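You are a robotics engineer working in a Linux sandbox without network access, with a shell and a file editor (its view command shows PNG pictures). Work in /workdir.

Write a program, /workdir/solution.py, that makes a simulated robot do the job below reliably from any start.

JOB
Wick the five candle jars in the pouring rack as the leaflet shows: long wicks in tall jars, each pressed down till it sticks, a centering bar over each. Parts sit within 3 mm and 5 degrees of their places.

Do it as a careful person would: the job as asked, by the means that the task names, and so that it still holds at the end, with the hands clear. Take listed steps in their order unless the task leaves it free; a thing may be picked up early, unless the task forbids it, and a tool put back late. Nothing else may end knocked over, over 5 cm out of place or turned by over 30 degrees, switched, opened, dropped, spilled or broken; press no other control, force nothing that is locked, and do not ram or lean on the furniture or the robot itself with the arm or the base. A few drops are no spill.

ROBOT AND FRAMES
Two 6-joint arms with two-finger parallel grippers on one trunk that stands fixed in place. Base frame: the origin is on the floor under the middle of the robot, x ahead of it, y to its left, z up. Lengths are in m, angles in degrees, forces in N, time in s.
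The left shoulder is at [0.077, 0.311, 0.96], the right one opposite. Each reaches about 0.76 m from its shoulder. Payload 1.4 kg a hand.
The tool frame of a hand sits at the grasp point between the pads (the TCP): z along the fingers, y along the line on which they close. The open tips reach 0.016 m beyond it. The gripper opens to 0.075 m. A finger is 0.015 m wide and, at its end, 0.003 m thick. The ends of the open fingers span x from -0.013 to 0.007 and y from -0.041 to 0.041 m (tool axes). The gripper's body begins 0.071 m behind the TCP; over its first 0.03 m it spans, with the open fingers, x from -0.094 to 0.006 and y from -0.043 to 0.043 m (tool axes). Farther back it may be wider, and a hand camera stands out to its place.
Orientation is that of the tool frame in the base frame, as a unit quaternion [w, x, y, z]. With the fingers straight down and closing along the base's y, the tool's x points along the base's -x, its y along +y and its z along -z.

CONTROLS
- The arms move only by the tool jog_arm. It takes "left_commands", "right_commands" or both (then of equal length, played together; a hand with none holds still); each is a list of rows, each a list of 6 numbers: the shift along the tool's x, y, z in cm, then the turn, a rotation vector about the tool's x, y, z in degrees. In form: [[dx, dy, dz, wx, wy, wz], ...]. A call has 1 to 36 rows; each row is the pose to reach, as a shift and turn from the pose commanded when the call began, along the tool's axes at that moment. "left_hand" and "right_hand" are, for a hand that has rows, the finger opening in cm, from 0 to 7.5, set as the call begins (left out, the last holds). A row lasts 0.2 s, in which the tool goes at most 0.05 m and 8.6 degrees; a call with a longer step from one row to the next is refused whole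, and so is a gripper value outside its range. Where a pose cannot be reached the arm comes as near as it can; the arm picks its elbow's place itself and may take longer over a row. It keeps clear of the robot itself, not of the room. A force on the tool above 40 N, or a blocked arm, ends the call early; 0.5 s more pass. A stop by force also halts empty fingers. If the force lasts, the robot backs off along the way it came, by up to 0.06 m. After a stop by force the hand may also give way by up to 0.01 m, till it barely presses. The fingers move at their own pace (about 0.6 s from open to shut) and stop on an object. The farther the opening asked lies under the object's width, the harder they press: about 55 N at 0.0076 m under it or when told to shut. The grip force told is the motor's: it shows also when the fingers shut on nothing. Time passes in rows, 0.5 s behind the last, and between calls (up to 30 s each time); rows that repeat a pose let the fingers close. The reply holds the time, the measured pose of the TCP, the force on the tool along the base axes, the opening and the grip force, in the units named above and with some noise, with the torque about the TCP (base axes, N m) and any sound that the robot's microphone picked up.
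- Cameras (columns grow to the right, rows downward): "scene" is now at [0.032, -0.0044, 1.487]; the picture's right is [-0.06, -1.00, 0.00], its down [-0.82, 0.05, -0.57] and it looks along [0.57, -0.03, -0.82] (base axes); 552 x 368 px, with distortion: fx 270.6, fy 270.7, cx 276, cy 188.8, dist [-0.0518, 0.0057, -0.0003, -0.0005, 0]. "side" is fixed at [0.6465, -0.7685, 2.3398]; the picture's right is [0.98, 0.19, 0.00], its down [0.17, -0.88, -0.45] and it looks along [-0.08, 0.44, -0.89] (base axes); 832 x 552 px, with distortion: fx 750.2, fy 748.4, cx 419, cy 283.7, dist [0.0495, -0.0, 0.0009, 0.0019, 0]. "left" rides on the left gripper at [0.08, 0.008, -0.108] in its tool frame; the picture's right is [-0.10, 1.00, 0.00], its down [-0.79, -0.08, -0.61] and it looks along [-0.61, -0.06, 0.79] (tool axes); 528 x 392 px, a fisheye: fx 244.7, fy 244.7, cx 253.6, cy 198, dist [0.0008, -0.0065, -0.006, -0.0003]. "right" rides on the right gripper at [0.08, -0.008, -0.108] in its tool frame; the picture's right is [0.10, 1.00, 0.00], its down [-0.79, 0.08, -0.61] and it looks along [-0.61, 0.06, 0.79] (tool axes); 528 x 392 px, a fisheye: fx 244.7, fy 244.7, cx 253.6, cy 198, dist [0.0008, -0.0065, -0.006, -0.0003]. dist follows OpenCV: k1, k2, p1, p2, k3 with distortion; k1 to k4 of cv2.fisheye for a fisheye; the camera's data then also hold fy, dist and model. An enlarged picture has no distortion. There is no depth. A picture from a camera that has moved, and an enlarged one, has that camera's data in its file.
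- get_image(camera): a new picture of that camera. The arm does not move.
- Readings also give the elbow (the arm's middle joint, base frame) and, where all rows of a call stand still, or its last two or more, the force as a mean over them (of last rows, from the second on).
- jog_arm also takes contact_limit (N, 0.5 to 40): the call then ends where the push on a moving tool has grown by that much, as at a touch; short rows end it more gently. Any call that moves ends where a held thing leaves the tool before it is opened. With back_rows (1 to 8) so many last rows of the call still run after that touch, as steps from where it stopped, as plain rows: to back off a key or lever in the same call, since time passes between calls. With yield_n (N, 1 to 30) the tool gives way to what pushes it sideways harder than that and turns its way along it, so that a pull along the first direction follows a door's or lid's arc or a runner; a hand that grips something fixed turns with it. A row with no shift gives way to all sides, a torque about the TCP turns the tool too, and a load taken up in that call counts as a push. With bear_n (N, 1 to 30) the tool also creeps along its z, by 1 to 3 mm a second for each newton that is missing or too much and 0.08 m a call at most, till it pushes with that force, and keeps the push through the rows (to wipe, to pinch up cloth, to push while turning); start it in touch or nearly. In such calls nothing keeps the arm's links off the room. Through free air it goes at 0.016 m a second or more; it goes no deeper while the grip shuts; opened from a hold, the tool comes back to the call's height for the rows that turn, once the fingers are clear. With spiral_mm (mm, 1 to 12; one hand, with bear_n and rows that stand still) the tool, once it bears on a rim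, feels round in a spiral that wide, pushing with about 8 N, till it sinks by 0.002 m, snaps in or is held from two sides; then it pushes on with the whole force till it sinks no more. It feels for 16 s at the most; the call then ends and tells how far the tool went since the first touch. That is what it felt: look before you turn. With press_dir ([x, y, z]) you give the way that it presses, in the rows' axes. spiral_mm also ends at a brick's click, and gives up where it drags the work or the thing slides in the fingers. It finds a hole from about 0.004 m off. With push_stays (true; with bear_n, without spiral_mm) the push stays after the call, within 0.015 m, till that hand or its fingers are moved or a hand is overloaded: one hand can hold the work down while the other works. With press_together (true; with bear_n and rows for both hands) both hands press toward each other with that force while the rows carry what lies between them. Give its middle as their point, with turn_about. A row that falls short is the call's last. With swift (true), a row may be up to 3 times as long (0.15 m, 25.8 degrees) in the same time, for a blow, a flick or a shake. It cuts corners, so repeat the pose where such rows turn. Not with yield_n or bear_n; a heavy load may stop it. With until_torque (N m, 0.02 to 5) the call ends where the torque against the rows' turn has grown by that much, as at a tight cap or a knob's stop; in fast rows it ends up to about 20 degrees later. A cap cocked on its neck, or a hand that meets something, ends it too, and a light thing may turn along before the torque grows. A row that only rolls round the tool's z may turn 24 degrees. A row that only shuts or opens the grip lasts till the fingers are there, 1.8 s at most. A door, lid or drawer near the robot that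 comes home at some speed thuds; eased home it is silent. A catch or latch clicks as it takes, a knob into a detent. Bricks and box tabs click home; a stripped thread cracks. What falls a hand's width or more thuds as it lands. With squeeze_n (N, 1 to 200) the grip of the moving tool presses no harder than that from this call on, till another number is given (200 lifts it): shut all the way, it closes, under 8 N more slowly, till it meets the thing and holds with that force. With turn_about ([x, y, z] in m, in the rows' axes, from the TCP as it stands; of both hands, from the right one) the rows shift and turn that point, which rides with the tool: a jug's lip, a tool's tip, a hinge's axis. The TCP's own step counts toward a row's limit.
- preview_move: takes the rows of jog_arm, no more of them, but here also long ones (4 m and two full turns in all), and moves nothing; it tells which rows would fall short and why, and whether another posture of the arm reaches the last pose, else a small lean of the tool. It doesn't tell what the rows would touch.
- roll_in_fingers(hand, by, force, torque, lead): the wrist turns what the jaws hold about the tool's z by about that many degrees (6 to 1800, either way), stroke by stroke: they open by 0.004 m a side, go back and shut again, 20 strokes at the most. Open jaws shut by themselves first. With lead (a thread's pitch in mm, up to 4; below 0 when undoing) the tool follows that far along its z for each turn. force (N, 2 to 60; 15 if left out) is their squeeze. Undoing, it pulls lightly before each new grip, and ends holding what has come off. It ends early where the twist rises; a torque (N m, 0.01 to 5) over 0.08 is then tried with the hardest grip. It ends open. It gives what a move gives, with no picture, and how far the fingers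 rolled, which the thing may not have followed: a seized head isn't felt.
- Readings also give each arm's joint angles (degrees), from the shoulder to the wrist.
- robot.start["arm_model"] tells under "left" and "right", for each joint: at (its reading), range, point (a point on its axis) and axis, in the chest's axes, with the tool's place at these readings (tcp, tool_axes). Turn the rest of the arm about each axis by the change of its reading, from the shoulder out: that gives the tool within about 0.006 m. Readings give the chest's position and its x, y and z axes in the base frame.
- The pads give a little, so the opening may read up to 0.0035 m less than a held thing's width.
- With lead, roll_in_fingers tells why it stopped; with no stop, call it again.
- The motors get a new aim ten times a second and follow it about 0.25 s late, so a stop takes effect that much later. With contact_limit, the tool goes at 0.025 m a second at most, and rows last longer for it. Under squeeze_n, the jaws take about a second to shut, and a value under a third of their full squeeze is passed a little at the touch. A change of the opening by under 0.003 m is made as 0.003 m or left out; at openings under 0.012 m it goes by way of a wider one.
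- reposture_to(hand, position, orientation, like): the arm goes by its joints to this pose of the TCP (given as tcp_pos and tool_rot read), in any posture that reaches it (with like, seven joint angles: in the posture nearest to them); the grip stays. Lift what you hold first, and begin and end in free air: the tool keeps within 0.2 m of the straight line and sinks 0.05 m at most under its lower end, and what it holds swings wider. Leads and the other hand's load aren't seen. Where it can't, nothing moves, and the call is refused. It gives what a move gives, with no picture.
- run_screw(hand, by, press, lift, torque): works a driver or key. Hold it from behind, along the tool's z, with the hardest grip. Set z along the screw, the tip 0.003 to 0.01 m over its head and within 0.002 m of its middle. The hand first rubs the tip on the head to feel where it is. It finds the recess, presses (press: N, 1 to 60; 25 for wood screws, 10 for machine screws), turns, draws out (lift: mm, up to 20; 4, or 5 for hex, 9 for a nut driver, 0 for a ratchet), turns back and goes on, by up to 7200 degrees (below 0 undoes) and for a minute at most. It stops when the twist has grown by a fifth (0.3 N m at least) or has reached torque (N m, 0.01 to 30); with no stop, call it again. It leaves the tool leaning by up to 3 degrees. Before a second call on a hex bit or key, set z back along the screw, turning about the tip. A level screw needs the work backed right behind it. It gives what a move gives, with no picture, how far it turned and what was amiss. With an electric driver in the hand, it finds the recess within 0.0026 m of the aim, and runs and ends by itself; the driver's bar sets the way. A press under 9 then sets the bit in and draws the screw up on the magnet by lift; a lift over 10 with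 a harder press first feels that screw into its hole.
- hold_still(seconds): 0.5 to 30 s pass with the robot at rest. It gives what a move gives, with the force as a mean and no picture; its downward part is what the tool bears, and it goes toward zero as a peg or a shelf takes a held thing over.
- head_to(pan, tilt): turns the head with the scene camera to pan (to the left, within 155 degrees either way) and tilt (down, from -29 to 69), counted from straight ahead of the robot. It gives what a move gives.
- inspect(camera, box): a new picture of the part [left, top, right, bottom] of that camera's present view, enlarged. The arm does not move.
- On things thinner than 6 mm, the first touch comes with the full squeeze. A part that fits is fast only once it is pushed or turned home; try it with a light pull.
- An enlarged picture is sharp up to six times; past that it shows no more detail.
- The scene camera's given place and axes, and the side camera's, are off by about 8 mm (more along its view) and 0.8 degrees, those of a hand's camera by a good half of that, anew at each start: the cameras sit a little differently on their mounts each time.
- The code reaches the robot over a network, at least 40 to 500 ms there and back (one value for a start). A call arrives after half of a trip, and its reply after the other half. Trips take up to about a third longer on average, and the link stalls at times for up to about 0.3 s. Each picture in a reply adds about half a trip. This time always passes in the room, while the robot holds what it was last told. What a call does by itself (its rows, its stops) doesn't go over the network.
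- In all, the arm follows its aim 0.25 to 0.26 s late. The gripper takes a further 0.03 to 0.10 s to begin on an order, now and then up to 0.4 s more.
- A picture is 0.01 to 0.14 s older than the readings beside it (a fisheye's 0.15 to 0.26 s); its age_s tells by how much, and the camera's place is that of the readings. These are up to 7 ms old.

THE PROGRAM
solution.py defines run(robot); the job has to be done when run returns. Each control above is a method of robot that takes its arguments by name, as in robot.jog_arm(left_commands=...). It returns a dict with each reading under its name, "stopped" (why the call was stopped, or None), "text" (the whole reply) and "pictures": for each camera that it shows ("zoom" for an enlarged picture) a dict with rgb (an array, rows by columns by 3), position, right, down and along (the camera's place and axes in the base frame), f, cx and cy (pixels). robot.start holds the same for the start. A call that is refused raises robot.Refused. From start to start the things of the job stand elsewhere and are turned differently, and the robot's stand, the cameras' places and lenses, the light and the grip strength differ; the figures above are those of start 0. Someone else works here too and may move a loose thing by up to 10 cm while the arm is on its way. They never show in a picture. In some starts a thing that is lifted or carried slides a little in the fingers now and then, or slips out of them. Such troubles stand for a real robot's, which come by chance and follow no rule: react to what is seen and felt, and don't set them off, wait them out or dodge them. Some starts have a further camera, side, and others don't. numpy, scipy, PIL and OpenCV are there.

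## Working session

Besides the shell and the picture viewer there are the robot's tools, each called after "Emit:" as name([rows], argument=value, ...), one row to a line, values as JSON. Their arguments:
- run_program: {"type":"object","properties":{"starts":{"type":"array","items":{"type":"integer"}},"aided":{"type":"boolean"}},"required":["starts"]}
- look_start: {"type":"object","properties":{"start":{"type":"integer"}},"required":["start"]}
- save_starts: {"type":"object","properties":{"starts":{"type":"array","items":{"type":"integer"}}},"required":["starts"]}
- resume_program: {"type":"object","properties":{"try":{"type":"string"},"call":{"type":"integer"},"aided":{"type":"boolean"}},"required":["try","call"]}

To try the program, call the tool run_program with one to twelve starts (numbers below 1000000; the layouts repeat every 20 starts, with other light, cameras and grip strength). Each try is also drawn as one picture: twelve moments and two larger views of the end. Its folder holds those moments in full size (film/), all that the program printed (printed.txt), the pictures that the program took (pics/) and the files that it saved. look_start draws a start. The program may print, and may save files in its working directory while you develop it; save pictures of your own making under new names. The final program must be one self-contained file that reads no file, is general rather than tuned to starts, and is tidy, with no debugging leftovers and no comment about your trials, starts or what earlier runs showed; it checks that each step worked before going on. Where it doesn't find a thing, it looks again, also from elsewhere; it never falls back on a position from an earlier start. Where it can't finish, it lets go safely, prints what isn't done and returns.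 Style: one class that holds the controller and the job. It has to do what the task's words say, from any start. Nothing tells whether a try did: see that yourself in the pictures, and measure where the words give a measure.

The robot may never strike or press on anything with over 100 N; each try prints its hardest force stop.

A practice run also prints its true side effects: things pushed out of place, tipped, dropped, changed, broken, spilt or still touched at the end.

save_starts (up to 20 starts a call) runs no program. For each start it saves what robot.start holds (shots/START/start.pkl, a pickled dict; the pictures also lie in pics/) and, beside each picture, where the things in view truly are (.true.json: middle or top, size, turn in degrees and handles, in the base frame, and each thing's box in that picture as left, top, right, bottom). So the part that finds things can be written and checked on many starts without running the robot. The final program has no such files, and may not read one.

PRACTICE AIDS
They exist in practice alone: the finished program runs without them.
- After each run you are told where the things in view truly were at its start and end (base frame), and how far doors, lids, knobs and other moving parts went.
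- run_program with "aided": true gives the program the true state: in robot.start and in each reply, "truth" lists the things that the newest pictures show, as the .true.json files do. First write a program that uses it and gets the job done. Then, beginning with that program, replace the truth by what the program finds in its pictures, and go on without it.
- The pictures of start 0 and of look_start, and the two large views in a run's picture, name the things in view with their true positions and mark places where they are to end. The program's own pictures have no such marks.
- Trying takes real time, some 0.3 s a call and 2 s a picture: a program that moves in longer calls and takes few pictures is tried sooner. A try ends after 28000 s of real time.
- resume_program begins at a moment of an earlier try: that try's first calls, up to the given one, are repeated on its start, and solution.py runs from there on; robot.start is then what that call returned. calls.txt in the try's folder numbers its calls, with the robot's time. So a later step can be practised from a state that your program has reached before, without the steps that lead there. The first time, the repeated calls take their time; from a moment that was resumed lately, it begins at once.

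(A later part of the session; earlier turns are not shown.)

```bash
cd /workdir; cat src/f_find.py
```

```text
    # ------------------------------------------------------------ finding

    def look_over(self, hand, middle, half, distances):
        """A picture of a patch of the bench, from a side from which it wasn't seen before."""
        arm = self.arms[hand]
        patch = middle + np.array(list(itertools.product(*[np.linspace(-h, h, 5) for h in half], (0, 0.07))))
        tools = self.vantages(hand, middle + UP * 0.02, distances, (0, 10, 20, 30), height=0.15)
        if not len(tools):
            return None
        cameras, tips = tools @ arm.mount, project(arm.lens, arm.mount, np.zeros(3))
        pixels = np.array([project(arm.lens, camera, patch) for camera in cameras])
        shown = (np.abs(pixels - [arm.lens["cx"], arm.lens["cy"]]) < LENS_FIELD).all(2) & (pixels[..., 1] < tips[1])
        shown &= ~hidden_by_stand(cameras[:, None, :3, 3], patch)
        sights = middle - cameras[:, :3, 3]
        distance, sights, novelty = np.linalg.norm(sights, axis=1), unit(sights), 0.7
        for spot, sight in self.looked_at:
            if np.linalg.norm(spot - middle) < 0.06:
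                novelty = np.minimum(novelty, np.linalg.norm(sights - sight, axis=1))
        joints = self.joints_for(hand, np.r_[tools, self.where(hand)[None]])[0]
        scores = (4 * shown.mean(1) + 3 * novelty - 2 * distance - np.abs(np.arccos(-sights[:, 2]) - 28 * DEG)
                  - 0.1 * np.abs(joints[:-1] - joints[-1]).max(1))
        best = self.travel_to_best(hand, tools, scores)
        if best is None:
            return None
        self.looked_at.append((middle, sights[best]))
        self.set_opening(hand, 0.075)
        return self.look(hand, patch)

    def hands_for(self, point):
        """Both hands, the nearer one first."""
        return HANDS if point[1] > 0 else HANDS[::-1]

    def scan(self, view, camera, part, pose, shifts, shrink):
        """How well a part's outline and colour fit as it is shifted over the bench, and its share in view."""
        seen = self.seen_edges(view, camera, part, pose, None)
        if len(seen.points) < 15:
            return np.zeros(len(shifts)), 0
        every, swatch = 1 + len(seen.points) // (60 if part.grips else 150), swatch_of(part, pose)
        points, count = np.vstack([swatch, seen.points[::every]]), len(swatch)
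        moves = self.pixel_slopes(view, camera, pose, points)[:, :, :2].astype(np.float32)
        pixels = project(view.picture, camera, points)[:, None].astype(np.float32) + shifts @ moves.swapaxes(1, 2)
        colour = 0.3 + 0.7 * (off_colour(view, part, pose, pixels[:count]) == 0).mean(0)
        return colour * outline_scores(view, pixels[count:], seen.normals[::every], shrink), seen.share

    def likely_poses(self, view, part, poses, shifts, shrink, count, allowed=lambda spots: 1):
        """The best-fitting of the given poses, each shifted over the bench; none close to a better one."""
        camera, found, chosen = self.camera(view.hand)[0], [], []
        for pose in poses:
            scores, share = self.scan(view, camera, part, pose, shifts, shrink)
            middles = carry(pose, UP * part.height / 2) + np.pad(shifts, ((0, 0), (0, 1)))
            scores *= min(1, share + 0.3) * allowed(middles)
            for _ in range(3):
                best = scores.argmax()
                found.append((scores[best], middles[best], shifted(pose, [*shifts[best], 0])))
                scores[np.abs(shifts - shifts[best]).max(1) < 0.02] = 0
        for score, middle, pose in sorted(found, key=lambda option: -option[0]):
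            if score > 0.12 and all(np.linalg.norm(middle - other) > 0.015 for other, _ in chosen):
                chosen.append((middle, pose))
                if len(chosen) == count:
                    break
        return [pose for _, pose in chosen]

    def spot_rack(self, hand, middle):
        """Look for the rack round a point of the bench and enter it. Tells whether it was found."""
        view = self.look_over(hand, middle, (0.16, 0.32), (0.42, 0.46, 0.5))
        if view is None:
            return False
        rack, camera = self.rack or new_part("rack"), self.camera(hand)[0]
        poses = [level_frame(middle + [*shift, height], yaw * DEG) for shift in square_grid(0.12, 0.12)
                 for height in (-0.02, 0, 0.02) for yaw in range(0, 180, 3)]
        spread = np.diag(np.repeat([0.012, 2.5 * DEG], 3) ** 2)

        def best_fit(guesses):
            fits = [self.match(view, camera, rack, pose, spread, self.screens(but=rack)) for pose in guesses]
            return max(filter(None, fits), key=lambda fit: fit.quality * min(1, fit.share + 0.3), default=None)

        shrink = int(np.clip(view.picture["f"] / 60, 2, 4))
        fit = best_fit(self.likely_poses(view, rack, poses, square_grid(0.06, 0.005), shrink, 5))
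        if fit is not None:     # the rings all look alike: try it shifted by whole rings as well
            fit = best_fit(fit.pose @ frame(ring_seat(index)) for index in range(5))
        if fit is not None:
            view = self.look(hand, carry(fit.pose, rack.skin))
            fit = best_fit(fit.pose @ frame(UP * height) for height in (-0.01, 0, 0.01))
        if fit is None or fit.quality < FAIR_FIT - 0.03 * sum(map(bool, self.stations)):
            return False
        if self.rack is not None and fit.pose[:3, 0] @ self.where(rack)[:3, 0] < 0:
            fit.pose = fit.pose @ level_frame((0, 0, 0), np.pi)
        self.add_part(rack, level_frame([*fit.pose[:2, 3], BOARD], yaw_of(fit.pose)),
                      [0.05, 0.05, 0.2 * MM, 0.1 * DEG, 0.1 * DEG, 0.2])
        self.absorb(hand, rack, fit)
        self.rack = rack
        return True

    def find_rack(self):
        """Look for the rack where it was last, or else straight ahead, and to both sides of that."""
        middle = np.array([0.52, 0, BOARD]) if self.rack is None else self.where(self.rack)[:3, 3]
        tries = itertools.product((0, -0.1, 0.1), HANDS[::-1])
        if not any(self.spot_rack(hand, middle + [-0.4 * abs(aside), aside, 0]) for aside, hand in tries):
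            raise RuntimeError("the rack was not found")

    def study_rack(self, hand, count):
        """Look at the rack from widely differing postures, to learn the arm's errors."""
        arm, visited, missed = self.arms[hand], [], 0
        for number in range(count):
            seats = sorted(carry(self.where(self.rack), [ring_seat(index) for index in range(5)]),
                           key=lambda seat: np.linalg.norm(seat - arm.points[0]))
            tools = self.vantages(hand, seats[1 + number % 2], (0.3, 0.36), (-10, 5, 20, 35), height=0.17)
            joints = self.joints_for(hand, tools)[0] * [2, 1, 1, 1.5, 2, 0.6]
            if visited:
                scores = np.min([np.linalg.norm(joints - old, axis=1) for old in visited], axis=0)
            else:
                scores = -np.abs(joints[:, 4:]).sum(1) - tools[:, 2, 2]
            best = self.travel_to_best(hand, tools, scores)
            if best is not None:
                visited.append(joints[best])
                missed = 0 if self.observe(hand, [self.rack])[0] else missed + 1
                if missed > 1:
                    self.find_rack()

    def find_board(self):
        """Find the board under the rack, from its edges in the pictures of both hands."""
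        board, views = self.board or new_part("board"), []
        middle = np.array([*self.where(self.rack)[:2, 3], BOARD]) - [0.06, 0, 0]
        for hand, side in (("left", 1), ("right", -1)):
            view = self.look_over(hand, middle + [0, side * 0.24, 0], (0.22, 0.22), (0.42, 0.46, 0.5))
            if view is not None:
                views.append((view, self.camera(hand)[0]))
        shifts, best = square_grid(0.02, 0.002), (0.35, None)
        for shift, yaw in itertools.product(square_grid(0.12, 0.04), np.arange(-3, 3.1, 0.5) * DEG):
            pose = level_frame(middle + [*shift, 0], yaw)
            scores = sum(np.multiply(*self.scan(view, camera, board, pose, shifts, 2)) for view, camera in views)
            best = max(best, (np.max(scores), shifted(pose, [*shifts[np.argmax(scores)], 0])),
                       key=lambda option: option[0])
        if best[1] is None:
            return False
        self.add_part(board, best[1], [2 * MM, 2 * MM, 0.1 * MM, 0.05 * DEG, 0.05 * DEG, 0.5 * DEG])
        self.board = board
        return True

    def edge_gap(self, points):
        """How far points lie inside the board's edge (below 0: outside)."""
        return (BOARD_HALF - np.abs(carry(inverse(self.where(self.board)), points)[..., :2])).min(-1)

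    def claim_edges(self, view, parts):
        """Mark the edges of known parts in a view, so that they don't count for another part."""
        camera = self.camera(view.hand)[0]
        for part in parts:
            seen = self.seen_edges(view, camera, part, self.where(part), self.screens(but=part))
            along = seen.normals[:, ::-1] * [1, -1] * view.picture["f"] / 100
            ends = np.stack([seen.pixels - along, seen.pixels + along], axis=1)
            cv2.polylines(view.free, list(np.round(ends).astype(np.int32)), False, 0, 3)
        view.maps = {}

    def fit_guess(self, view, model, pose, propped):
        """Fit a part near a guessed pose. Unless `propped`, it lies flat or on the board's edge."""
        camera, middle = self.camera(view.hand)[0], carry(pose, UP * model.height / 2)
        gap, sight = self.edge_gap(middle), unit(middle - camera[:3, 3])
        askew, flat = 8 * DEG < tilt_of(pose) < 60 * DEG, abs(gap) > 0.04 and not propped
        if flat and askew:
            return None
        foot = TABLE if gap < -0.01 or (askew and gap < 0.04) else BOARD - 0.004 * (gap < 0.01)
        pose = shifted(pose, sight / sight[2] * (foot + 0.012 * propped - carry(pose, model.skin)[:, 2].min()))
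        spread = np.diag([2.5 * MM, 2.5 * MM, 1.2 * MM, 0.7 * DEG, 0.7 * DEG, 4 * DEG] if flat else
                         [4 * MM] * 3 + [6 * DEG] * 3) ** 2
        spread[:3, :3] += propped * np.outer(sight, sight) * 0.02 ** 2
        return self.match(view, camera, model, pose, spread, self.screens())

    def guesses(self, view, model, middle, effort):
        """Fits of a model in a view of the bench round `middle`.

        From an effort of 1 on it may have fallen over, from 2 on it may lie on other things.
        """
        thin = model.kind == "wick"
        margin = 0.04 * effort if thin else 0.1 + 0.06 * effort
        back = self.where(self.board)[0, 3] + BOARD_HALF[0] + 0.06 * (not thin) + 0.02 * effort
        front = STAND_FRONT + (0.035 if thin else 0.015)

        def allowed(spots):
            return (self.edge_gap(spots) > -margin) & (spots[:, 0] > front) & (spots[:, 0] < back)

        fits = []
        for roll, yaws in attitudes(model.kind, effort > 0):
            poses = [resting(model, turn(UP * yaw * DEG) @ turn([roll * DEG, 0, 0]), middle + [*shift, 0])
                     for yaw in yaws for shift in square_grid(0.11, 0.11)]
            shrink = {"jar": 3, "bar": 2, "wick": 2 if roll else 1}[model.kind]
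            shifts = square_grid(0.055, (1 + shrink) * 0.6 * MM)
            fits += [self.fit_guess(view, model, pose, effort > 1)
                     for pose in self.likely_poses(view, model, poses, shifts, shrink, 4 if roll else 7, allowed)]
        return list(filter(None, fits))

    def find_parts(self, view, models, middle, effort):
        """Enter the new parts that a view shows, each after a closer look."""
        hand, camera = view.hand, self.camera(view.hand)[0]
        self.claim_edges(view, self.parts)
        fits = sum((self.guesses(view, model, middle, effort) for model in models), [])
        for _ in range(12):
            fits = sorted((fit for fit in fits if merit(view, fit) > 0.42), key=lambda fit: -merit(view, fit))
            if not fits:
                break
            sights = unit(np.array([carry(fit.pose, fit.part.swatch).mean(0) for fit in fits]) - camera[:3, 3])
            same = np.linalg.norm(sights - sights[0], axis=1) < 3 * DEG
            rivals = [(fit, model) for fit in list(itertools.compress(fits, same))[:6]
                      for model in (self.models["wick"] if fit.part.kind == "wick" else [fit.part])]
            fits = list(itertools.compress(fits, ~same))
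            close = self.look(hand, np.vstack([carry(fit.pose, model.skin) for fit, model in rivals]))
            self.claim_edges(close, self.parts)
            rivals = [self.refine(close, self.camera(hand)[0], model, fit.pose, fit.expected, fit.spread, 7,
                                  self.screens()) for fit, model in rivals]
            best = max((fit for fit in rivals if fit and merit(close, fit) > 0.45),
                       key=lambda fit: evidence(close, fit), default=None)
            if best is not None and merit(close, best) > 0.52:
                self.claim_edges(view, [self.enter(hand, best, merit(close, best))])

    def enter(self, hand, fit, belief):
        """Enter a newly found part."""
        part = copy.copy(fit.part)
        part.sure = belief > SURE_FIT - 0.05 and tilt_of(fit.pose) < 30 * DEG
        if not part.sure:
            self.looked_at.append((fit.pose[:3, 3], unit(fit.pose[:3, 3] - fit.camera[:3, 3])))
        self.add_part(part, fit.pose, 2 * np.sqrt(np.diag(fit.spread)))
        self.absorb(hand, part, fit)
        self.rest_on_bench(part)
        if part.round:          # its spin is free: set it so that its y axis is level
            level = inverse(part.pose)[:2, 2]
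            part.pose = part.pose @ level_frame((0, 0, 0), np.arctan2(level[1], level[0]))
        return part

    def verify(self, part):
        """Look at a doubtful find from other sides. Forget it if it isn't there, or no hand gets near it."""
        middle, doubts, near = np.array([*self.where(part)[:2, 3], BOARD]), 0, False
        part.sure = True
        for hand in self.hands_for(middle) * 2:
            view = self.look_over(hand, middle, (0.06, 0.06), (0.3, 0.36))
            fit = view and self.fit_known(view, part, slack=np.diag(np.repeat(NUDGE, 3)))
            near = near or view is not None
            if fit and fit.share > 0.6:
                self.claim_edges(view, [other for other in self.parts if other is not part])
                if merit(view, fit) > FAIR_FIT and self.track(view, part):
                    self.reconsider(self.close_up(hand, part), part)
                    self.check_way_up(part)
                    self.rest_on_bench(part)
                    return
                doubts += 1 + (merit(view, fit) < 0.35)
                if doubts > 1:
                    break
        if doubts > 1 or not near:
            self.forget(part)

    def check_way_up(self, part):
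        """If a part is a standing jar, look from above whether its open end is up."""
        middle = carry(self.where(part), UP * part.height / 2)
        if part.kind == "jar" and abs(self.where(part)[2, 2]) > np.cos(30 * DEG):
            for hand in self.hands_for(middle):
                tools = self.vantages(hand, middle, (0.22, 0.28), range(-38, 11, 8), height=0.11)
                joints = self.joints_for(hand, np.r_[tools, self.where(hand)[None]])[0]
                if self.travel_to_best(hand, tools, -np.abs(joints[:-1] - joints[-1]).max(1)) is not None:
                    self.reconsider(self.close_up(hand, part), part)
                    return

    def verify_finds(self):
        for part in self.loose_parts():
            if not part.sure:
                self.verify(part)

    def forget(self, part):
        self.parts = [known for known in self.parts if known is not part]

    def lose(self, part):
        """Forget a part that is not where it was, and note where to look for it."""
        self.leads.append(np.array([*self.where(part)[:2, 3], BOARD]))
        self.forget(part)

    def loose_parts(self):
        return [part for part in self.parts if part.kind in KINDS and part.parent is None]

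    def lacking(self):
        """The models of which fewer parts are known than the job takes."""
        short_of = self.wanted - Counter(part.name for part in self.parts)
        return [model for kind in KINDS for model in self.models[kind] if short_of[model.name]]

    def tiles(self):
        """The middles of patches that cover the board and its surroundings, right side first."""
        spots = [(-1, -3), (1, -3), (1, -1), (-1, -1), (-1, 1), (1, 1), (1, 3), (-1, 3)]
        return list(carry(self.where(self.board), [(0.115 * x, 0.11 * y, 0) for x, y in spots]))

    def search_patch(self, middle, models, effort):
        """Check on the known parts in a patch of the bench, and enter new ones."""
        views = (self.look_over(hand, middle, (0.15, 0.15), (0.36, 0.42)) for hand in self.hands_for(middle))
        view = next(filter(None, views), None)
        if view is None:
            return
        self.track(view, self.rack, ())
        for part in self.loose_parts():
            inside = np.linalg.norm(self.where(part)[:3, 3] - middle) < 0.22
            found = self.track(view, part, ()) if inside else None
            if found is False and self.observe(view.hand, [part])[0] is False:
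                self.lose(part)
            elif found and effort and part.kind == "wick" and any(model.kind == "wick" for model in models):
                self.reconsider(self.close_up(view.hand, part), part)
        self.find_parts(view, models, middle, effort)

    def search(self):
        """Look for what is missing: round its last place first, then everywhere, from ever new sides."""
        self.verify_finds()
        for effort in (1, 1, 2):
            places = self.leads[-3:] + sorted(self.tiles(), key=lambda tile: min(
                (np.linalg.norm(tile - lead) for lead in self.leads), default=0))
            for middle in places:
                if self.lacking():
                    self.search_patch(middle, self.lacking(), effort)
                    self.verify_finds()
        for model in self.lacking():
            print(f"a {model.name} was not found")
        self.wanted &= Counter(part.name for part in self.parts)
        self.leads = []

    def confirm(self, parts, times):
        """Look at some parts from new sides; tell for each whether it is there.

        It goes on till each has been found that many times, four looks at the most.
        """
        middle, votes = self.where(parts[-1])[:3, 3], np.zeros(len(parts))
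        for hand in self.hands_for(middle) * 2:
            view = self.look_over(hand, middle, (0.045, 0.045), (0.3, 0.36))
            if view is not None:
                votes += [{True: 1, None: 0, False: -0.6}[self.track(view, part)] for part in parts]
            if votes.min() >= times:
                break
        return votes > 0

    def survey(self):
        """Find the rack, learn the arms' errors on it, and find the board and the parts."""
        for hand in HANDS:
            if not self.calibrate_camera(hand):
                self.park(hand)
                self.calibrate_camera(hand)
        self.park("left")
        self.find_rack()
        for hand in HANDS[::-1]:
            self.study_rack(hand, 6)
        if not any(self.find_board() for _ in range(3)):
            raise RuntimeError("the board was not found")
        for middle in self.tiles():
            self.search_patch(middle, sum(self.models.values(), []), 0)
```

```bash
cd /workdir; ls runs/020_start642 runs/020_start642/pics | head -40; sed -n '/SEARCH_PATCH (310.0 33.5 750.0) \[.short/,/SEARCH_PATCH (313.8 -406.5 750.0) \[.tall jar/p' runs/020_start642/out.txt | cut -c1-200 | head -120; cat dev/vw.py
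```

```text
runs/020_start642:
calls.txt
ck
film
film.png
out.txt
pics
printed.txt
solution.py
start.pkl
views

runs/020_start642/pics:
000_left.json
000_left.png
000_right.json
000_right.png
000_scene.json
000_scene.png
002_zoom.json
002_zoom.png
004_zoom.json
004_zoom.png
006_zoom.json
006_zoom.png
009_zoom.json
009_zoom.png
013_zoom.json
013_zoom.png
014_zoom.json
014_zoom.png
018_zoom.json
018_zoom.png
022_zoom.json
022_zoom.png
025_zoom.json
025_zoom.png
029_zoom.json
029_zoom.png
032_zoom.json
  SEARCH_PATCH (310.0 33.5 750.0) ['short jar', 'tall jar', 'short wick', 'tall wick', 'bar'] 0 [373s]
  TRAVEL left (242.7 136.5 1043.5) head-60 lean-20 side0 [373s t157]
    jog left n10  t172 at (241.5 138.8 1042.4) lag (-1.3 2.2 -1.2) (-0.3 0.2 -0.1) F (-0.6 -0.3 -1.1) w 0.0749 
    view 35 left f339 grain 0.038 call 66
  look_over left (310.0 33.5 750.0) 
      rack: True q0.71/s1/v0.95 d (-0.1 0.1 0.0) (0.0 0.0 0.0) now (489.1 -76.6 750.0) t0.1 y90.1
      tall wick: False q0.48/s2/v1.00 d (0.0 0.0 0.0) (0.0 0.0 0.0) now (349.3 -146.0 749.9) t0.1 y104.7
    view 36 left f1558 grain 0.021 call 67
      tall wick: True q0.61/s1/v1.00 q0.63/s1/v1.00 q0.63/s1/v1.00 d (-0.0 -0.2 0.2) (0.0 -0.0 -0.0) now (349.3 -146.1 750.1) t0.1 y104.7
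      tall wick: True q0.52/s3/v1.00 d (-0.3 -0.3 0.2) (0.0 -0.0 -0.0) now (349.0 -91.1 750.1) t0.1 y129.2
      short wick: True q0.59/s2/v1.00 d (0.2 0.3 -0.2) (0.0 -0.0 -0.0) now (349.0 -36.3 749.9) t0.1 y123.2
    view 37 left f744 grain 0.018 call 68
    ENTER short jar 0.79 (461.2 196.6 749.9) t0.1 y42.0
    view 38 left f1239 grain 0.020 call 69
    ENTER short wick 0.71 (350.1 73.1 749.9) t0.1 y7.7
    view 39 left f1312 grain 0.024 call 70
    view 40 left f1304 grain 0.026 call 71
    ENTER tall jar 0.71 (273.6 23.5 749.9) t0.1 y62.1
    view 41 left f1391 grain 0.022 call 72
    ENTER short wick 0.69 (350.0 18.1 749.9) t0.2 y30.0
  SEARCH_PATCH (540.0 35.5 750.0) ['short jar', 'tall jar', 'short wick', 'tall wick', 'bar'] 0 [451s]
  TRAVEL left (500.6 156.2 974.9) head-75 lean-30 side0 [451s t172]
    jog left n13  t193 at (498.8 155.1 977.0) lag (-1.6 -1.0 2.2) (0.0 -0.4 0.0) F (-6.0 0.4 -2.2) w 0.0749 
    view 42 left f269 grain 0.030 call 74
  look_over left (540.0 35.5 750.0) 
      rack: True q0.71/s1/v1.00 d (-0.0 0.0 0.0) (0.0 0.0 0.0) now (489.3 -76.7 749.9) t0.2 y90.0
      short wick: True q0.66/s2/v1.00 d (0.0 -0.1 0.1) (0.0 -0.0 -0.0) now (349.2 -36.7 750.0) t0.1 y123.2
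      short jar: True q0.78/s3/v1.00 d (-0.4 0.1 0.2) (0.0 0.0 0.0) now (460.7 196.6 750.1) t0.1 y42.0
      short wick: True q0.67/s2/v1.00 d (-0.4 0.3 0.3) (0.0 -0.0 0.0) now (349.6 73.4 750.2) t0.1 y7.7
      short wick: True q0.67/s3/v1.00 d (-0.0 0.0 -0.0) (0.1 0.1 0.0) now (349.7 18.2 749.9) t0.1 y30.0
  SEARCH_PATCH (538.1 255.5 750.0) ['short jar', 'tall jar', 'short wick', 'tall wick', 'bar'] 0 [487s]
  TRAVEL left (415.2 248.7 1043.5) head-0 lean-20 side0 [487s t193]
    jog left n13  t205 at (417.0 247.5 1043.1) lag (2.1 -1.3 -0.1) (-0.1 0.1 -0.3) F (2.0 -0.4 0.4) w 0.0749 
    view 43 left f352 grain 0.023 call 76
  look_over left (538.1 255.5 750.0) 
      rack: True q0.76/s5/v0.37 d (-0.0 0.0 -0.0) (-0.0 0.0 0.0) now (489.5 -76.7 749.8) t0.1 y90.0
      short jar: True q0.78/s1/v1.00 d (0.0 -0.1 -0.0) (0.0 0.0 0.0) now (460.6 196.6 750.0) t0.1 y42.0
    view 44 left f1475 grain 0.019 call 77
    ENTER short jar 0.85 (623.8 224.0 745.6) t14.2 y179.7
    view 45 left f924 grain 0.018 call 78
    ENTER short jar 0.71 (447.0 340.9 739.4) t0.2 y168.3
  SEARCH_PATCH (308.1 253.5 750.0) ['short jar', 'tall jar', 'short wick', 'tall wick', 'bar'] 0 [565s]
  TRAVEL left (240.1 311.8 993.8) head-45 lean-20 side0 [565s t205]
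    jog left n11  t222 at (241.0 312.1 994.4) lag (0.8 -0.1 0.8) (0.1 -0.2 0.2) F (1.1 -0.7 0.3) w 0.0749 
    view 46 left f271 grain 0.047 call 80
  look_over left (308.1 253.5 750.0) 
      rack: True q0.62/s1/v0.88 d (0.0 -0.0 0.0) (0.0 0.0 0.0) now (489.5 -76.7 749.8) t0.1 y90.0
      short jar: True q0.61/s5/v1.00 d (-0.1 -0.0 0.1) (-0.0 -0.0 -0.0) now (460.4 196.6 750.1) t0.1 y42.0
      short wick: False q0.38/s1/v1.00 d (0.0 0.0 0.0) (0.0 0.0 0.0) now (349.5 73.3 750.2) t0.1 y7.7
    view 47 left f1523 grain 0.020 call 81
      short wick: True q0.71/s3/v1.00 q0.73/s1/v1.00 d (0.0 0.1 -0.0) (-0.0 0.0 -0.0) now (349.5 73.4 750.2) t0.1 y7.7
      short jar: False q0.49/s5/v1.00 d (0.0 0.0 0.0) (0.0 0.0 0.0) now (446.8 340.8 739.3) t0.2 y168.3
    view 48 left f1089 grain 0.017 call 82
      short jar: True q0.74/s1/v1.00 q0.71/s0/v1.00 d (0.1 0.1 -0.3) (-0.1 0.0 0.0) now (446.8 340.9 739.0) t0.2 y168.3
    view 49 left f1248 grain 0.028 call 83
left [-0.43 -0.41  0.47 -0.46 -1.72 -0.43  1.6  -1.67  5.53  5.64] [-7.42  5.42 -1.96] [ 0.27 -0.56  0.01] [ 0.5  -0.46 -0.05] [-2.21 -0.5  -1.63  0.29  0.56 -0.06]
right [-0.72 -0.45  0.6   3.41 -3.74  1.56  1.97 -1.78  5.59  4.01] [ 9.86 -3.66 -3.19] [-0.54 -0.26 -0.05] [0.23 0.25 0.36] [-4.65  2.47  1.86  0.27 -0.24 -0.32]
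rack (489.5 -76.7 749.8) t0.1 y90.1 
board (425.9 -75.5 750.0) t0.0 y0.5 
bar (466.8 -352.7 750.2) t0.0 y36.8 True
bar (387.9 -349.8 750.1) t0.1 y114.6 True
bar (313.8 -266.9 749.9) t0.0 y60.6 True
bar (399.0 -430.8 750.1) t0.0 y20.5 True
bar (549.0 -421.3 750.0) t0.0 y138.4 True
tall wick (349.6 -146.5 750.1) t0.0 y104.7 True
tall wick (349.4 -91.6 750.1) t0.1 y129.2 True
short wick (349.4 -36.8 749.8) t0.1 y123.2 True
short jar (460.3 196.5 750.1) t0.1 y42.0 True
short wick (349.5 73.4 750.2) t0.1 y7.7 True
tall jar (273.4 23.5 749.8) t0.0 y62.1 True
short wick (349.6 18.2 749.9) t0.1 y30.0 False
short jar (623.7 224.0 745.6) t14.1 y179.7 True
short jar (446.8 340.9 739.0) t0.2 y168.3 True
CHECKPOINT survey call 83
CHECKPOINT 83 call 83
  VERIFY short wick [646s t222]
  TRAVEL left (304.7 -15.6 944.0) head30 lean-20 side0 [646s t222]
    jog left n24  t243 at (305.1 -15.3 946.5) lag (-0.1 0.7 2.6) (-0.2 0.1 -0.1) F (-0.1 -0.8 0.0) w 0.0749 
    view 50 left f610 grain 0.021 call 85
  look_over left (349.6 18.2 750.0) 
      short wick: True q0.80/s4/v1.00 d (0.0 -0.0 -0.0) (-0.0 -0.0 -0.0) now (349.6 18.2 749.9) t0.1 y30.0
    view 51 left f1352 grain 0.018 call 86
      reconsider short wick (349.6 18.2 749.9) t0.1 y30.0 ['58/0.91', '49/0.78']
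  CHECK_WAY_UP short wick [660s t243]
  SEARCH_PATCH (313.8 -406.5 750.0) ['tall jar'] 1 [660s]
import sys;sys.path[:0]=['dev','.']
from t1 import *
def load(run,n):
    d=pickle.load(open(f'runs/{run}/views/{n:04d}.pkl','rb'));d['pic']['rgb']=cv2.imdecode(d['pic']['rgb'],1);return d
if __name__=='__main__':
    run=sys.argv[1];ims=[];raw='raw' in sys.argv
    for n in [int(a) for a in sys.argv[2:] if a!='raw']:
        d=load(run,n);im=overlay(SimpleNamespace(picture=d['pic']),[] if raw else [f for _,_,f in d['fits']],1.5)
        cv2.putText(im,f"{n} {d['hand']}",(5,25),0,.9,(255,255,0),2);ims.append(im)
    c=min(len(ims),3);k=600 if len(ims)>2 else 790;sheet(ims,'v/a.png',c,k,k)
import copy
_cache={}
def blank(run):
    if run not in _cache:_cache[run]=CandleWicker(SimpleNamespace(start=pickle.load(open(f'runs/{run}/start.pkl','rb'))))
    w=copy.copy(_cache[run]);w.parts=[];w.arms={h:copy.copy(a) for h,a in w.arms.items()};w.stations=[{} for _ in range(5)];w.looked_at=[];return w
def rebuild(run,n):
    d=load(run,n)
    w=blank(run);sn=d['snap'];w.state=sn['state'];w.covariance=sn['cov'].astype(float)
    for k,sz,pose,par,sts,*x in sn['parts']:
        if (k,sz) not in _cache:_cache[k,sz]=new_part(k,sz)
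        p=copy.copy(_cache[k,sz]);p.pose,p.parent,p.states=pose,par,sts;p.lost=False;p.play=NUDGE;p.flat=not p.grips;w.parts.append(p)
        if x:p.lost,p.play=x
        if k in('rack','board'):setattr(w,k,p)
    for p in w.parts:
        if isinstance(p.parent,int):p.parent=w.parts[p.parent]
    for h in HANDS:w.arms[h].reading,w.arms[h].opening=sn['arms'][h]
    return w,w.new_view(d['hand'],d['pic']),d
```

```bash
cd /workdir; cat src/b_vision.py; cat dev/log.py
```

```text
# ---------------------------------------------------------------- pictures

def camera_pose(picture):
    axes = np.c_[picture["right"], picture["down"], picture["along"]]
    return frame(picture["position"], Rotation.from_matrix(axes).as_matrix())


def project(picture, camera, points):
    """The pixels at which a camera at this pose sees the points."""
    x, y, z = np.moveaxis((points - camera[:3, 3]) @ camera[:3, :3], -1, 0)
    if picture.get("model") == "fisheye":
        off_axis = np.maximum(np.hypot(x, y), 1e-9)
        angle = np.arctan2(off_axis, z)
        bent = np.minimum(angle, 1.3) ** 2
        scale = angle * np.polyval([*picture["dist"][::-1], 1], bent) / off_axis
    else:
        scale = 1 / np.maximum(z, 1e-3)
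    return np.stack([picture["cx"] + picture["f"] * x * scale,
                     picture["cy"] + picture["f"] * y * scale], axis=-1)


def picture_size(picture):
    return np.array(picture["rgb"].shape[1::-1])


def in_picture(picture, pixels):
    return ((pixels > 3) & (pixels < picture_size(picture) - 4)).all(-1)


def sample(image, pixels):
    pixels = pixels.astype(np.float32)
    return cv2.remap(image, pixels[..., 0], pixels[..., 1], cv2.INTER_LINEAR,
                     borderMode=cv2.BORDER_REPLICATE)


def edge_field(image, floor):
    """Edge strength (0 to 1) times the cosine and sine of twice the edge normal's angle."""
    across = cv2.Sobel(image, cv2.CV_32F, 1, 0, scale=1 / 8)
    down = cv2.Sobel(image, cv2.CV_32F, 0, 1, scale=1 / 8)
    xx, yy, xy = (across ** 2).sum(2), (down ** 2).sum(2), (across * down).sum(2)
    return np.dstack([xx - yy, 2 * xy]) / (xx + yy + floor ** 2)[..., None]


def edge_maps(view, shrink):
    """How well an edge of each of 12 directions fits at each pixel of the shrunk picture."""
    if shrink not in view.maps:
        small, free = (cv2.resize(image, None, fx=1 / shrink, fy=1 / shrink, interpolation=cv2.INTER_AREA)
                       for image in (view.image, view.free))
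        field = edge_field(small, 0.03) * free[..., None]
        field[[0, -1]] = field[:, [0, -1]] = 0
        strength = np.linalg.norm(field, axis=2)
        angles = np.arange(12) * np.pi / 6
        view.maps[shrink] = np.array([
            np.maximum(2 * (field @ np.float32([np.cos(a), np.sin(a)])) - strength, -0.3 * strength)
            for a in angles])
    return view.maps[shrink]


def outline_scores(view, pixels, normals, shrink):
    """How well outlines lie on edges; `pixels` is indexed by point, outline and coordinate."""
    maps = edge_maps(view, shrink)
    spots = (pixels.astype(np.float32) + 0.5) / shrink - 0.5
    direction = np.round(np.arctan2(normals[:, 1], normals[:, 0]) * 12 / np.pi).astype(int) % 12
    spots[..., 1] = spots[..., 1].clip(0, maps.shape[1] - 1) + direction[:, None] * maps.shape[1]
    return cv2.remap(maps.reshape(-1, maps.shape[2]), spots, None, cv2.INTER_NEAREST).mean(0)


def square_grid(reach, pitch):
    steps = np.arange(-np.ceil(reach / pitch), np.ceil(reach / pitch) + 1) * pitch
    return np.stack(np.meshgrid(steps, steps), axis=2).reshape(-1, 2).astype(np.float32)


def best_shift(view, seen, reach, shrink):
    """The shift in the picture, up to `reach` pixels, that lays an outline best on edges."""
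    every, shifts = 1 + len(seen.pixels) // 90, square_grid(min(reach, 85 * shrink), shrink)
    scores = outline_scores(view, seen.pixels[::every, None] + shifts, seen.normals[::every], shrink)
    return scores.max(), shifts[scores.argmax()]


def is_fallen_wick(part, pose):
    """Such a wick's tab mirrors the board; it is known by the bright line of its cord."""
    return part.kind == "wick" and tilt_of(pose) > 60 * DEG


def swatch_of(part, pose):
    """The world points at which a part's colour is judged."""
    if is_fallen_wick(part, pose):
        return carry(pose, np.outer(np.linspace(0.015, part.height - 0.005, 8), UP))
    return carry(pose, part.swatch)


def off_colour(view, part, pose, pixels):
    """How far the colours at some pixels lie outside a part's range."""
    if is_fallen_wick(part, pose):
        return np.maximum(0.08 - sample(view.ridges, pixels), 0)
    warmth = sample(view.warmth, pixels)
    return np.maximum(np.maximum(part.warmth[0] - warmth, warmth - part.warmth[1]), 0)


def colour_error(view, fit):
    if len(fit.swatch) < 3:
        return 0.0
    return np.median(off_colour(view, fit.part, fit.pose, project(view.picture, fit.camera, fit.swatch)[None]))


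def own_edges(view, fit):
    """For each edge point of a fit, how well it is found on an edge that no other part has claimed."""
    return fit.support * sample(view.free, project(view.picture, fit.camera, fit.points)[None])[0]


def merit(view, fit):
    """How sure it is that a fit shows a part: its edges have to show in every direction."""
    found, normals = own_edges(view, fit), fit.normals
    shares = np.linalg.eigvals(np.linalg.solve(normals.T @ normals + 2 * np.eye(2), normals.T * found @ normals))
    least = min(found.mean(), shares.real.min() + 0.15)
    return least * min(1, fit.share + 0.4) - 0.002 * fit.strain - 3 * colour_error(view, fit)


def evidence(view, fit):
    """How much of a picture a fit explains; of rival fits, the right one explains most."""
    return (own_edges(view, fit) - 0.38).sum() - 0.3 * fit.strain


def edge_peaks(view, pixels, normals, reach):
    """Edges along each normal: half-pixel offsets, strengths (0 to 1) and exact offsets."""
    offsets = np.arange(-2 * reach - 3, 2 * reach + 4) / 2
    line = pixels[:, None] + offsets[:, None] * normals[:, None]
    along = normals[:, None, ::-1] * [1, -1]
    profile = sum(sample(view.image, line + k * along) for k in (-3, -1.5, 0, 1.5, 3)) / 5
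    slope = np.linalg.norm(profile[:, 3:] - profile[:, :-3], axis=2) / 1.5
    before, here, after = slope[:, :-2], slope[:, 1:-1], slope[:, 2:]
    offsets = offsets[1:-4] + 0.75
    strength = np.where((here >= before) & (here > after), here ** 2 / (here ** 2 + view.grain ** 2), 0)
    exact = offsets + 0.25 * (before - after) / np.minimum(before - 2 * here + after, -1e-9)
    return offsets, strength, np.where(strength > 0, exact, offsets)


def settle(peaks, slopes, noise, prior, pull, starts, widths):
    """Pull trial twists onto the nearest edges, ever more sharply; return the best.

    `slopes` tells how each edge point moves along its normal with a twist. Also returns
    each point's edge offset and its support (0 to 1) at the best twist.
    """
    offsets, strength, exact = peaks
    points, twists = np.arange(len(slopes)), starts
    products = (slopes[:, :, None] * slopes[:, None, :]).reshape(-1, 36)

    def lookup(table):
        index = np.round((twists @ slopes.T - offsets[0]) * 2).astype(int)
        return table[points, np.clip(index, 0, len(offsets) - 1)]

    for width in widths:
        mass, moment = (gaussian_filter1d(table, 2 * width, axis=1, mode="constant") * 5 * width
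                        for table in (strength, strength * exact))
        target, support = moment / np.maximum(mass, 1e-9), np.minimum(mass, 1)
        for _ in range(3):
            weight = lookup(support) / (noise ** 2 + 2 * max(width - widths[-1], 0) ** 2)
            normal = (weight @ products).reshape(-1, 6, 6) + prior
            right = (weight * lookup(target)) @ slopes + prior @ pull
            twists = np.linalg.solve(normal, right[..., None])[..., 0]
    strain = (((twists - pull) @ prior) * (twists - pull)).sum(1)
    best = np.argmax(lookup(support).mean(1) - 0.004 * strain)
    return twists[best], lookup(target)[best], lookup(support)[best]



# ---- dev logging
import pickle, time, builtins, traceback, os
np.set_printoptions(precision=2,suppress=True,linewidth=220)
_out=open('out.txt','w');_t0=time.time();_n=[0,0];os.makedirs('views',exist_ok=True);os.makedirs('ck',exist_ok=True);_cur=[None,[]]
DEV_FAILS,DEV_TIME=12,9000
def log(*a): builtins.print(*a,file=_out,flush=True)
def print(*a): log('PRINT',*a);builtins.print(*a)
def f1(v):return '('+' '.join(f'{x:.1f}' for x in v)+')'
def pstr(T): return f"{f1(T[:3,3]*1000)} t{tilt_of(T)/DEG:.1f} y{yaw_of(T)/DEG:.1f}"
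def tstr(T):
    x=-T[:3,0];return f"{f1(T[:3,3]*1000)} head{np.arctan2(T[0,1]*-1,T[1,1])/DEG:.0f} lean{np.arcsin(T[2,0])/DEG:.0f} side{np.arcsin(T[2,1])/DEG:.0f}"
def _flush():
    v,fits=_cur
    if v is not None:
        p=dict(v.picture);p['rgb']=cv2.imencode('.jpg',p['rgb'],[1,96,cv2.IMWRITE_JPEG_SAMPLING_FACTOR,cv2.IMWRITE_JPEG_SAMPLING_FACTOR_444])[1]
        pickle.dump(dict(pic=p,hand=v.hand,fits=fits,snap=v.snap,note=getattr(v,'note',None)),open(f'views/{v.n:04d}.pkl','wb'))
    _cur[:]=[None,[]]
def slim(f):return SimpleNamespace(pose=f.pose,camera=f.camera,points=f.points.astype(np.float32),support=f.support.astype(np.float32),quality=f.quality)
def wrap(name):
    def deco(f):
        old=getattr(CandleWicker,name);setattr(CandleWicker,name,lambda s,*a,**k:f(old,s,*a,**k))
    return deco
def snap(s):
    return dict(state=s.state.copy(),cov=s.covariance.astype(np.float32),parts=[(p.kind,p.size,p.pose,(p.parent if p.parent is None or isinstance(p.parent,str) else ([i for i,q in enumerate(s.parts) if q is p.parent]+[None])[0]),p.states,False,p.play) for p in s.parts],arms={h:(a.reading,a.opening) for h,a in s.arms.items()})
@wrap('new_view')
def _(old,s,hand,picture):
    _flush();v=old(s,hand,picture);_n[1]+=1;v.n=_n[1];v.snap=snap(s);_cur[0]=v;log(f"    view {v.n} {hand} f{picture['f']:.0f} grain {v.grain:.3f} call {s.robot.n}");return v
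@wrap('track')
def _(old,s,view,part,*a,**k):
    T=s.where(part);rec=[];m=s.match
    def mm(*x):
        f=m(*x);rec.append(f);return f
    s.match=mm
    try:r=old(s,view,part,*a,**k)
    finally:del s.match
    d=twist_between(T,s.where(part))
    for f in rec:
        if f is not None and view is _cur[0]:_cur[1].append((part.kind,part.size,slim(f)))
    if r is not None or part.parent is not None or a or k:log(f"      {part.name}: {r}",' '.join('-' if f is None else f'q{f.quality:.2f}/s{f.strain:.0f}/v{f.share:.2f}' for f in rec),'d',f1(d[:3]*1000),f1(d[3:]/DEG),'now',pstr(s.where(part)))
    return r
@wrap('jog')
def _(old,s,hand,commands,**k):
    r=old(s,hand,commands,**k);a=s.arms[hand];d=twist_between(commands[-1],a.reading);R=s.reply
    log(f"    jog {hand} n{len(commands)} {k or ''} t{R['clock']:.0f} at",f1(s.where(hand)[:3,3]*1000),'lag',f1(d[:3]*1000),f1(d[3:]/DEG),'F',f1(R[hand+'_contact_force']),'w',R[hand+'_width'],'STOPPED '+r if r else '')
    extra=[l for l in R['text'].split('\n') if l.strip() and not l.startswith(('clock','left','right','chest','head pan')) and 'stops so far' not in l]
    if extra:log('       TEXT',' | '.join(extra)[:400])
    return r
@wrap('steer')
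def _(old,s,hand,tool,*a,**k):
    r=old(s,hand,tool,*a,**k);d=twist_between(tool,s.where(hand));log('      err',f1(d[:3]*1000),f1(d[3:]/DEG),'push',*a[:1],'trim',f1(s.arms[hand].trim[:3]*1000));return r
def _short(x):
    if isinstance(x,(str,int,bool,np.bool_)):return str(x)
    if isinstance(x,float):return f'{x:.4f}'
    if isinstance(x,np.ndarray) and x.shape==(4,4):return tstr(x) if x[2,2]<-.1 else pstr(x)
    if hasattr(x,'eyes'):return x.part.name+f' rise {x.rise*1000:.1f}'
    return getattr(x,'name','')
for _name in('travel','park','pick','release','put_down','insert','post_watch','study_rack','lift','bring','sink','bear_down','press_home','seat_part','sticks','check_station','lose','register','trace_fall','empty_hand','confirm','fill','spot_rack','find_board',"verify","forget","check_way_up",'calibrate_camera','back_off'):
    def _mk(name):
        @wrap(name)
        def _(old,s,*a,**k):
            log(('' if name in('fill','check_station') else '  ')+name.upper(),*map(_short,a),f'[{time.time()-_t0:.0f}s t{s.reply["clock"]:.0f}]');r=old(s,*a,**k)
            if name in('sink','sticks','seat_part','press_home'):log('  ->',name,r,f'risen {s.risen(a[0])*1000:.1f}')
            elif name in('pick','check_station','confirm','calibrate_camera'):log('  ->',name,r)
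            elif name=='spot_rack':log('  ->',name,r,r and pstr(s.where(s.rack)))
            elif name=='find_board':log('  ->',name,r,r and pstr(s.where(s.board)))
            return r
    _mk(_name)
@wrap('note_slide')
def _(old,s,task,*a):
    r=old(s,task,*a)
    if r>0:log(f'    slid {r*1000:.1f}')
    return r
@wrap('plan_move')
def _(old,s,*a):
    t=time.time();m=old(s,*a);log(f'  PLAN {m.hand} {m.part.name} at',pstr(s.where(m.part)),f'cost {m.cost:.1f} width {m.width*1000:.0f} tool',tstr(m.tool),'stop '+pstr(m.stop) if m.stop is not None else '',f'{time.time()-t:.0f}s');return m
@wrap('sits_well')
def _(old,s,part,station):
    r=old(s,part,station);log('  SITS',part.name,station,r,s.seat_error(part,station)/[MM,DEG]);return r
@wrap('note_failure')
def _(old,s,step,error,*a):
    log('FAILURE',step,repr(error),' < '.join(f'{f.name}:{f.lineno}' for f in traceback.extract_tb(error.__traceback__)[::-1] if f.name not in('_','<lambda>')));return old(s,step,error,*a)
def arms_report(s):
    for h in HANDS:x=s.state[s.arms[h].states];log(h,x[:10]/DEG,x[10:13]/MM,x[13:16]/DEG,x[TIP]/MM,x[MOUNT]*np.repeat([1000,57.3],3))
class Proxy:
    def __init__(s,r):s._r=r;s.start=r.start;s.Refused=r.Refused;s.n=0;s.spent=Counter()
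    def __getattr__(s,k):
        f=getattr(s._r,k)
        def g(*a,**kw):
            s.n+=1;t=time.time();r=f(*a,**kw);s.spent[k]+=time.time()-t
            if r.get('truth') and r.get('pictures'):
                s.truth=r['truth'];pickle.dump((s.n,r['truth']),open('truth.pkl','ab'))
            return r
        return g
def checkpoint(s,tag,**extra):
    r=s.robot;s.robot=None;rep=s.reply;s.reply={k:v for k,v in rep.items() if k not in('pictures','truth')}
    pickle.dump((s.__dict__,extra,r.n),open(f'ck/{tag}.pkl','wb'));s.robot=r;s.reply=rep;log('CHECKPOINT',tag,'call',r.n)
def restore(robot,path):
    d,extra,n=pickle.load(open(path,'rb'));s=CandleWicker(robot);s.__dict__.update(d);s.robot=Proxy(robot);s.robot.n=n;return s,extra
@wrap('put_right')
def _(old,s):
    checkpoint(s,str(s.robot.n))
    if sum(s.failures.values())>DEV_FAILS or time.time()-_t0>DEV_TIME:raise KeyError('dev cap')
    return old(s)
@wrap('survey')
def _(old,s):
    if getattr(s,'resumed',False):return
    old(s);arms_report(s)
    for p in s.parts:log(p.name,pstr(s.where(p)),getattr(p,"sure",""))
    checkpoint(s,'survey')
@wrap('search_patch')
def _(old,s,middle,models,effort):
    log('  SEARCH_PATCH',f1(middle*1000),[m.name for m in models],effort,f'[{time.time()-_t0:.0f}s]');return old(s,middle,models,effort)
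@wrap('look_over')
def _(old,s,hand,middle,*a):
    v=old(s,hand,middle,*a);log('  look_over',hand,f1(middle*1000),'none' if v is None else '')
    if v is not None:v.note=middle
    return v
@wrap('enter')
def _(old,s,hand,fit,belief):
    p=old(s,hand,fit,belief);log('    ENTER',p.name,f'{belief:.2f}',pstr(s.where(p)));_cur[1].append((p.kind,p.size,slim(fit)));return p
@wrap('absorb')
def _(old,s,hand,item,fit):
    if isinstance(item,str):log('    fingers',f'q{fit.quality:.2f}');_cur[1].append(('fingers',None,slim(fit)))
    return old(s,hand,item,fit)
def go(s):
    try:s.work()
    except Exception: log('CRASH',traceback.format_exc());builtins.print(traceback.format_exc())
    try:s.finish()
    except Exception: log('CRASH',traceback.format_exc());builtins.print(traceback.format_exc())
    _flush();arms_report(s);log('END',dict(s.failures),f'[{time.time()-_t0:.0f}s t{s.reply["clock"]:.0f} calls {s.robot.n}]',{k:round(v) for k,v in s.robot.spent.items()},'cpu',round(time.process_time()))
def run(robot):
    pickle.dump(robot.start,open('start.pkl','wb'));go(CandleWicker(Proxy(robot)))
@wrap('find_in_hand')
def _(old,s,hand):
    p=s.arms[hand].holding;T=s.where(p);r=old(s,hand);log('  FIND_IN_HAND',p.name,r,f1(twist_between(T,s.where(p))/np.repeat([MM,DEG],3)));return r
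@wrap('reconsider')
def _(old,s,view,part):
    a=part.name,pstr(s.where(part));rec=[];m=s.match
    def mm(*x):
        f=m(*x);rec.append(f);return f
    s.match=mm
    try:old(s,view,part)
    finally:del s.match
    b=part.name,pstr(s.where(part));log('      reconsider',*a,[f and f'{evidence(view,f):.0f}/{f.quality:.2f}' for f in rec])
    if a!=b:log('  CHANGED',*a,'->',*b)
```

```bash
cd /workdir; export OMP_NUM_THREADS=1; grep -n -A3 'look_over left (308.1 253.5' runs/020_start642/out.txt | head -0; grep -B1 'look_over left (308.1 253.5\|look_over .* (286.8' runs/020_start642/out.txt | grep view; python dev/vw.py 020_start642 35 46 49
```

```text
    view 46 left f271 grain 0.047 call 80
    view 61 left f270 grain 0.043 call 110
    view 73 left f286 grain 0.044 call 134
    view 84 left f283 grain 0.046 call 153
    view 86 left f550 grain 0.023 call 156
    view 87 right f650 grain 0.020 call 161
```

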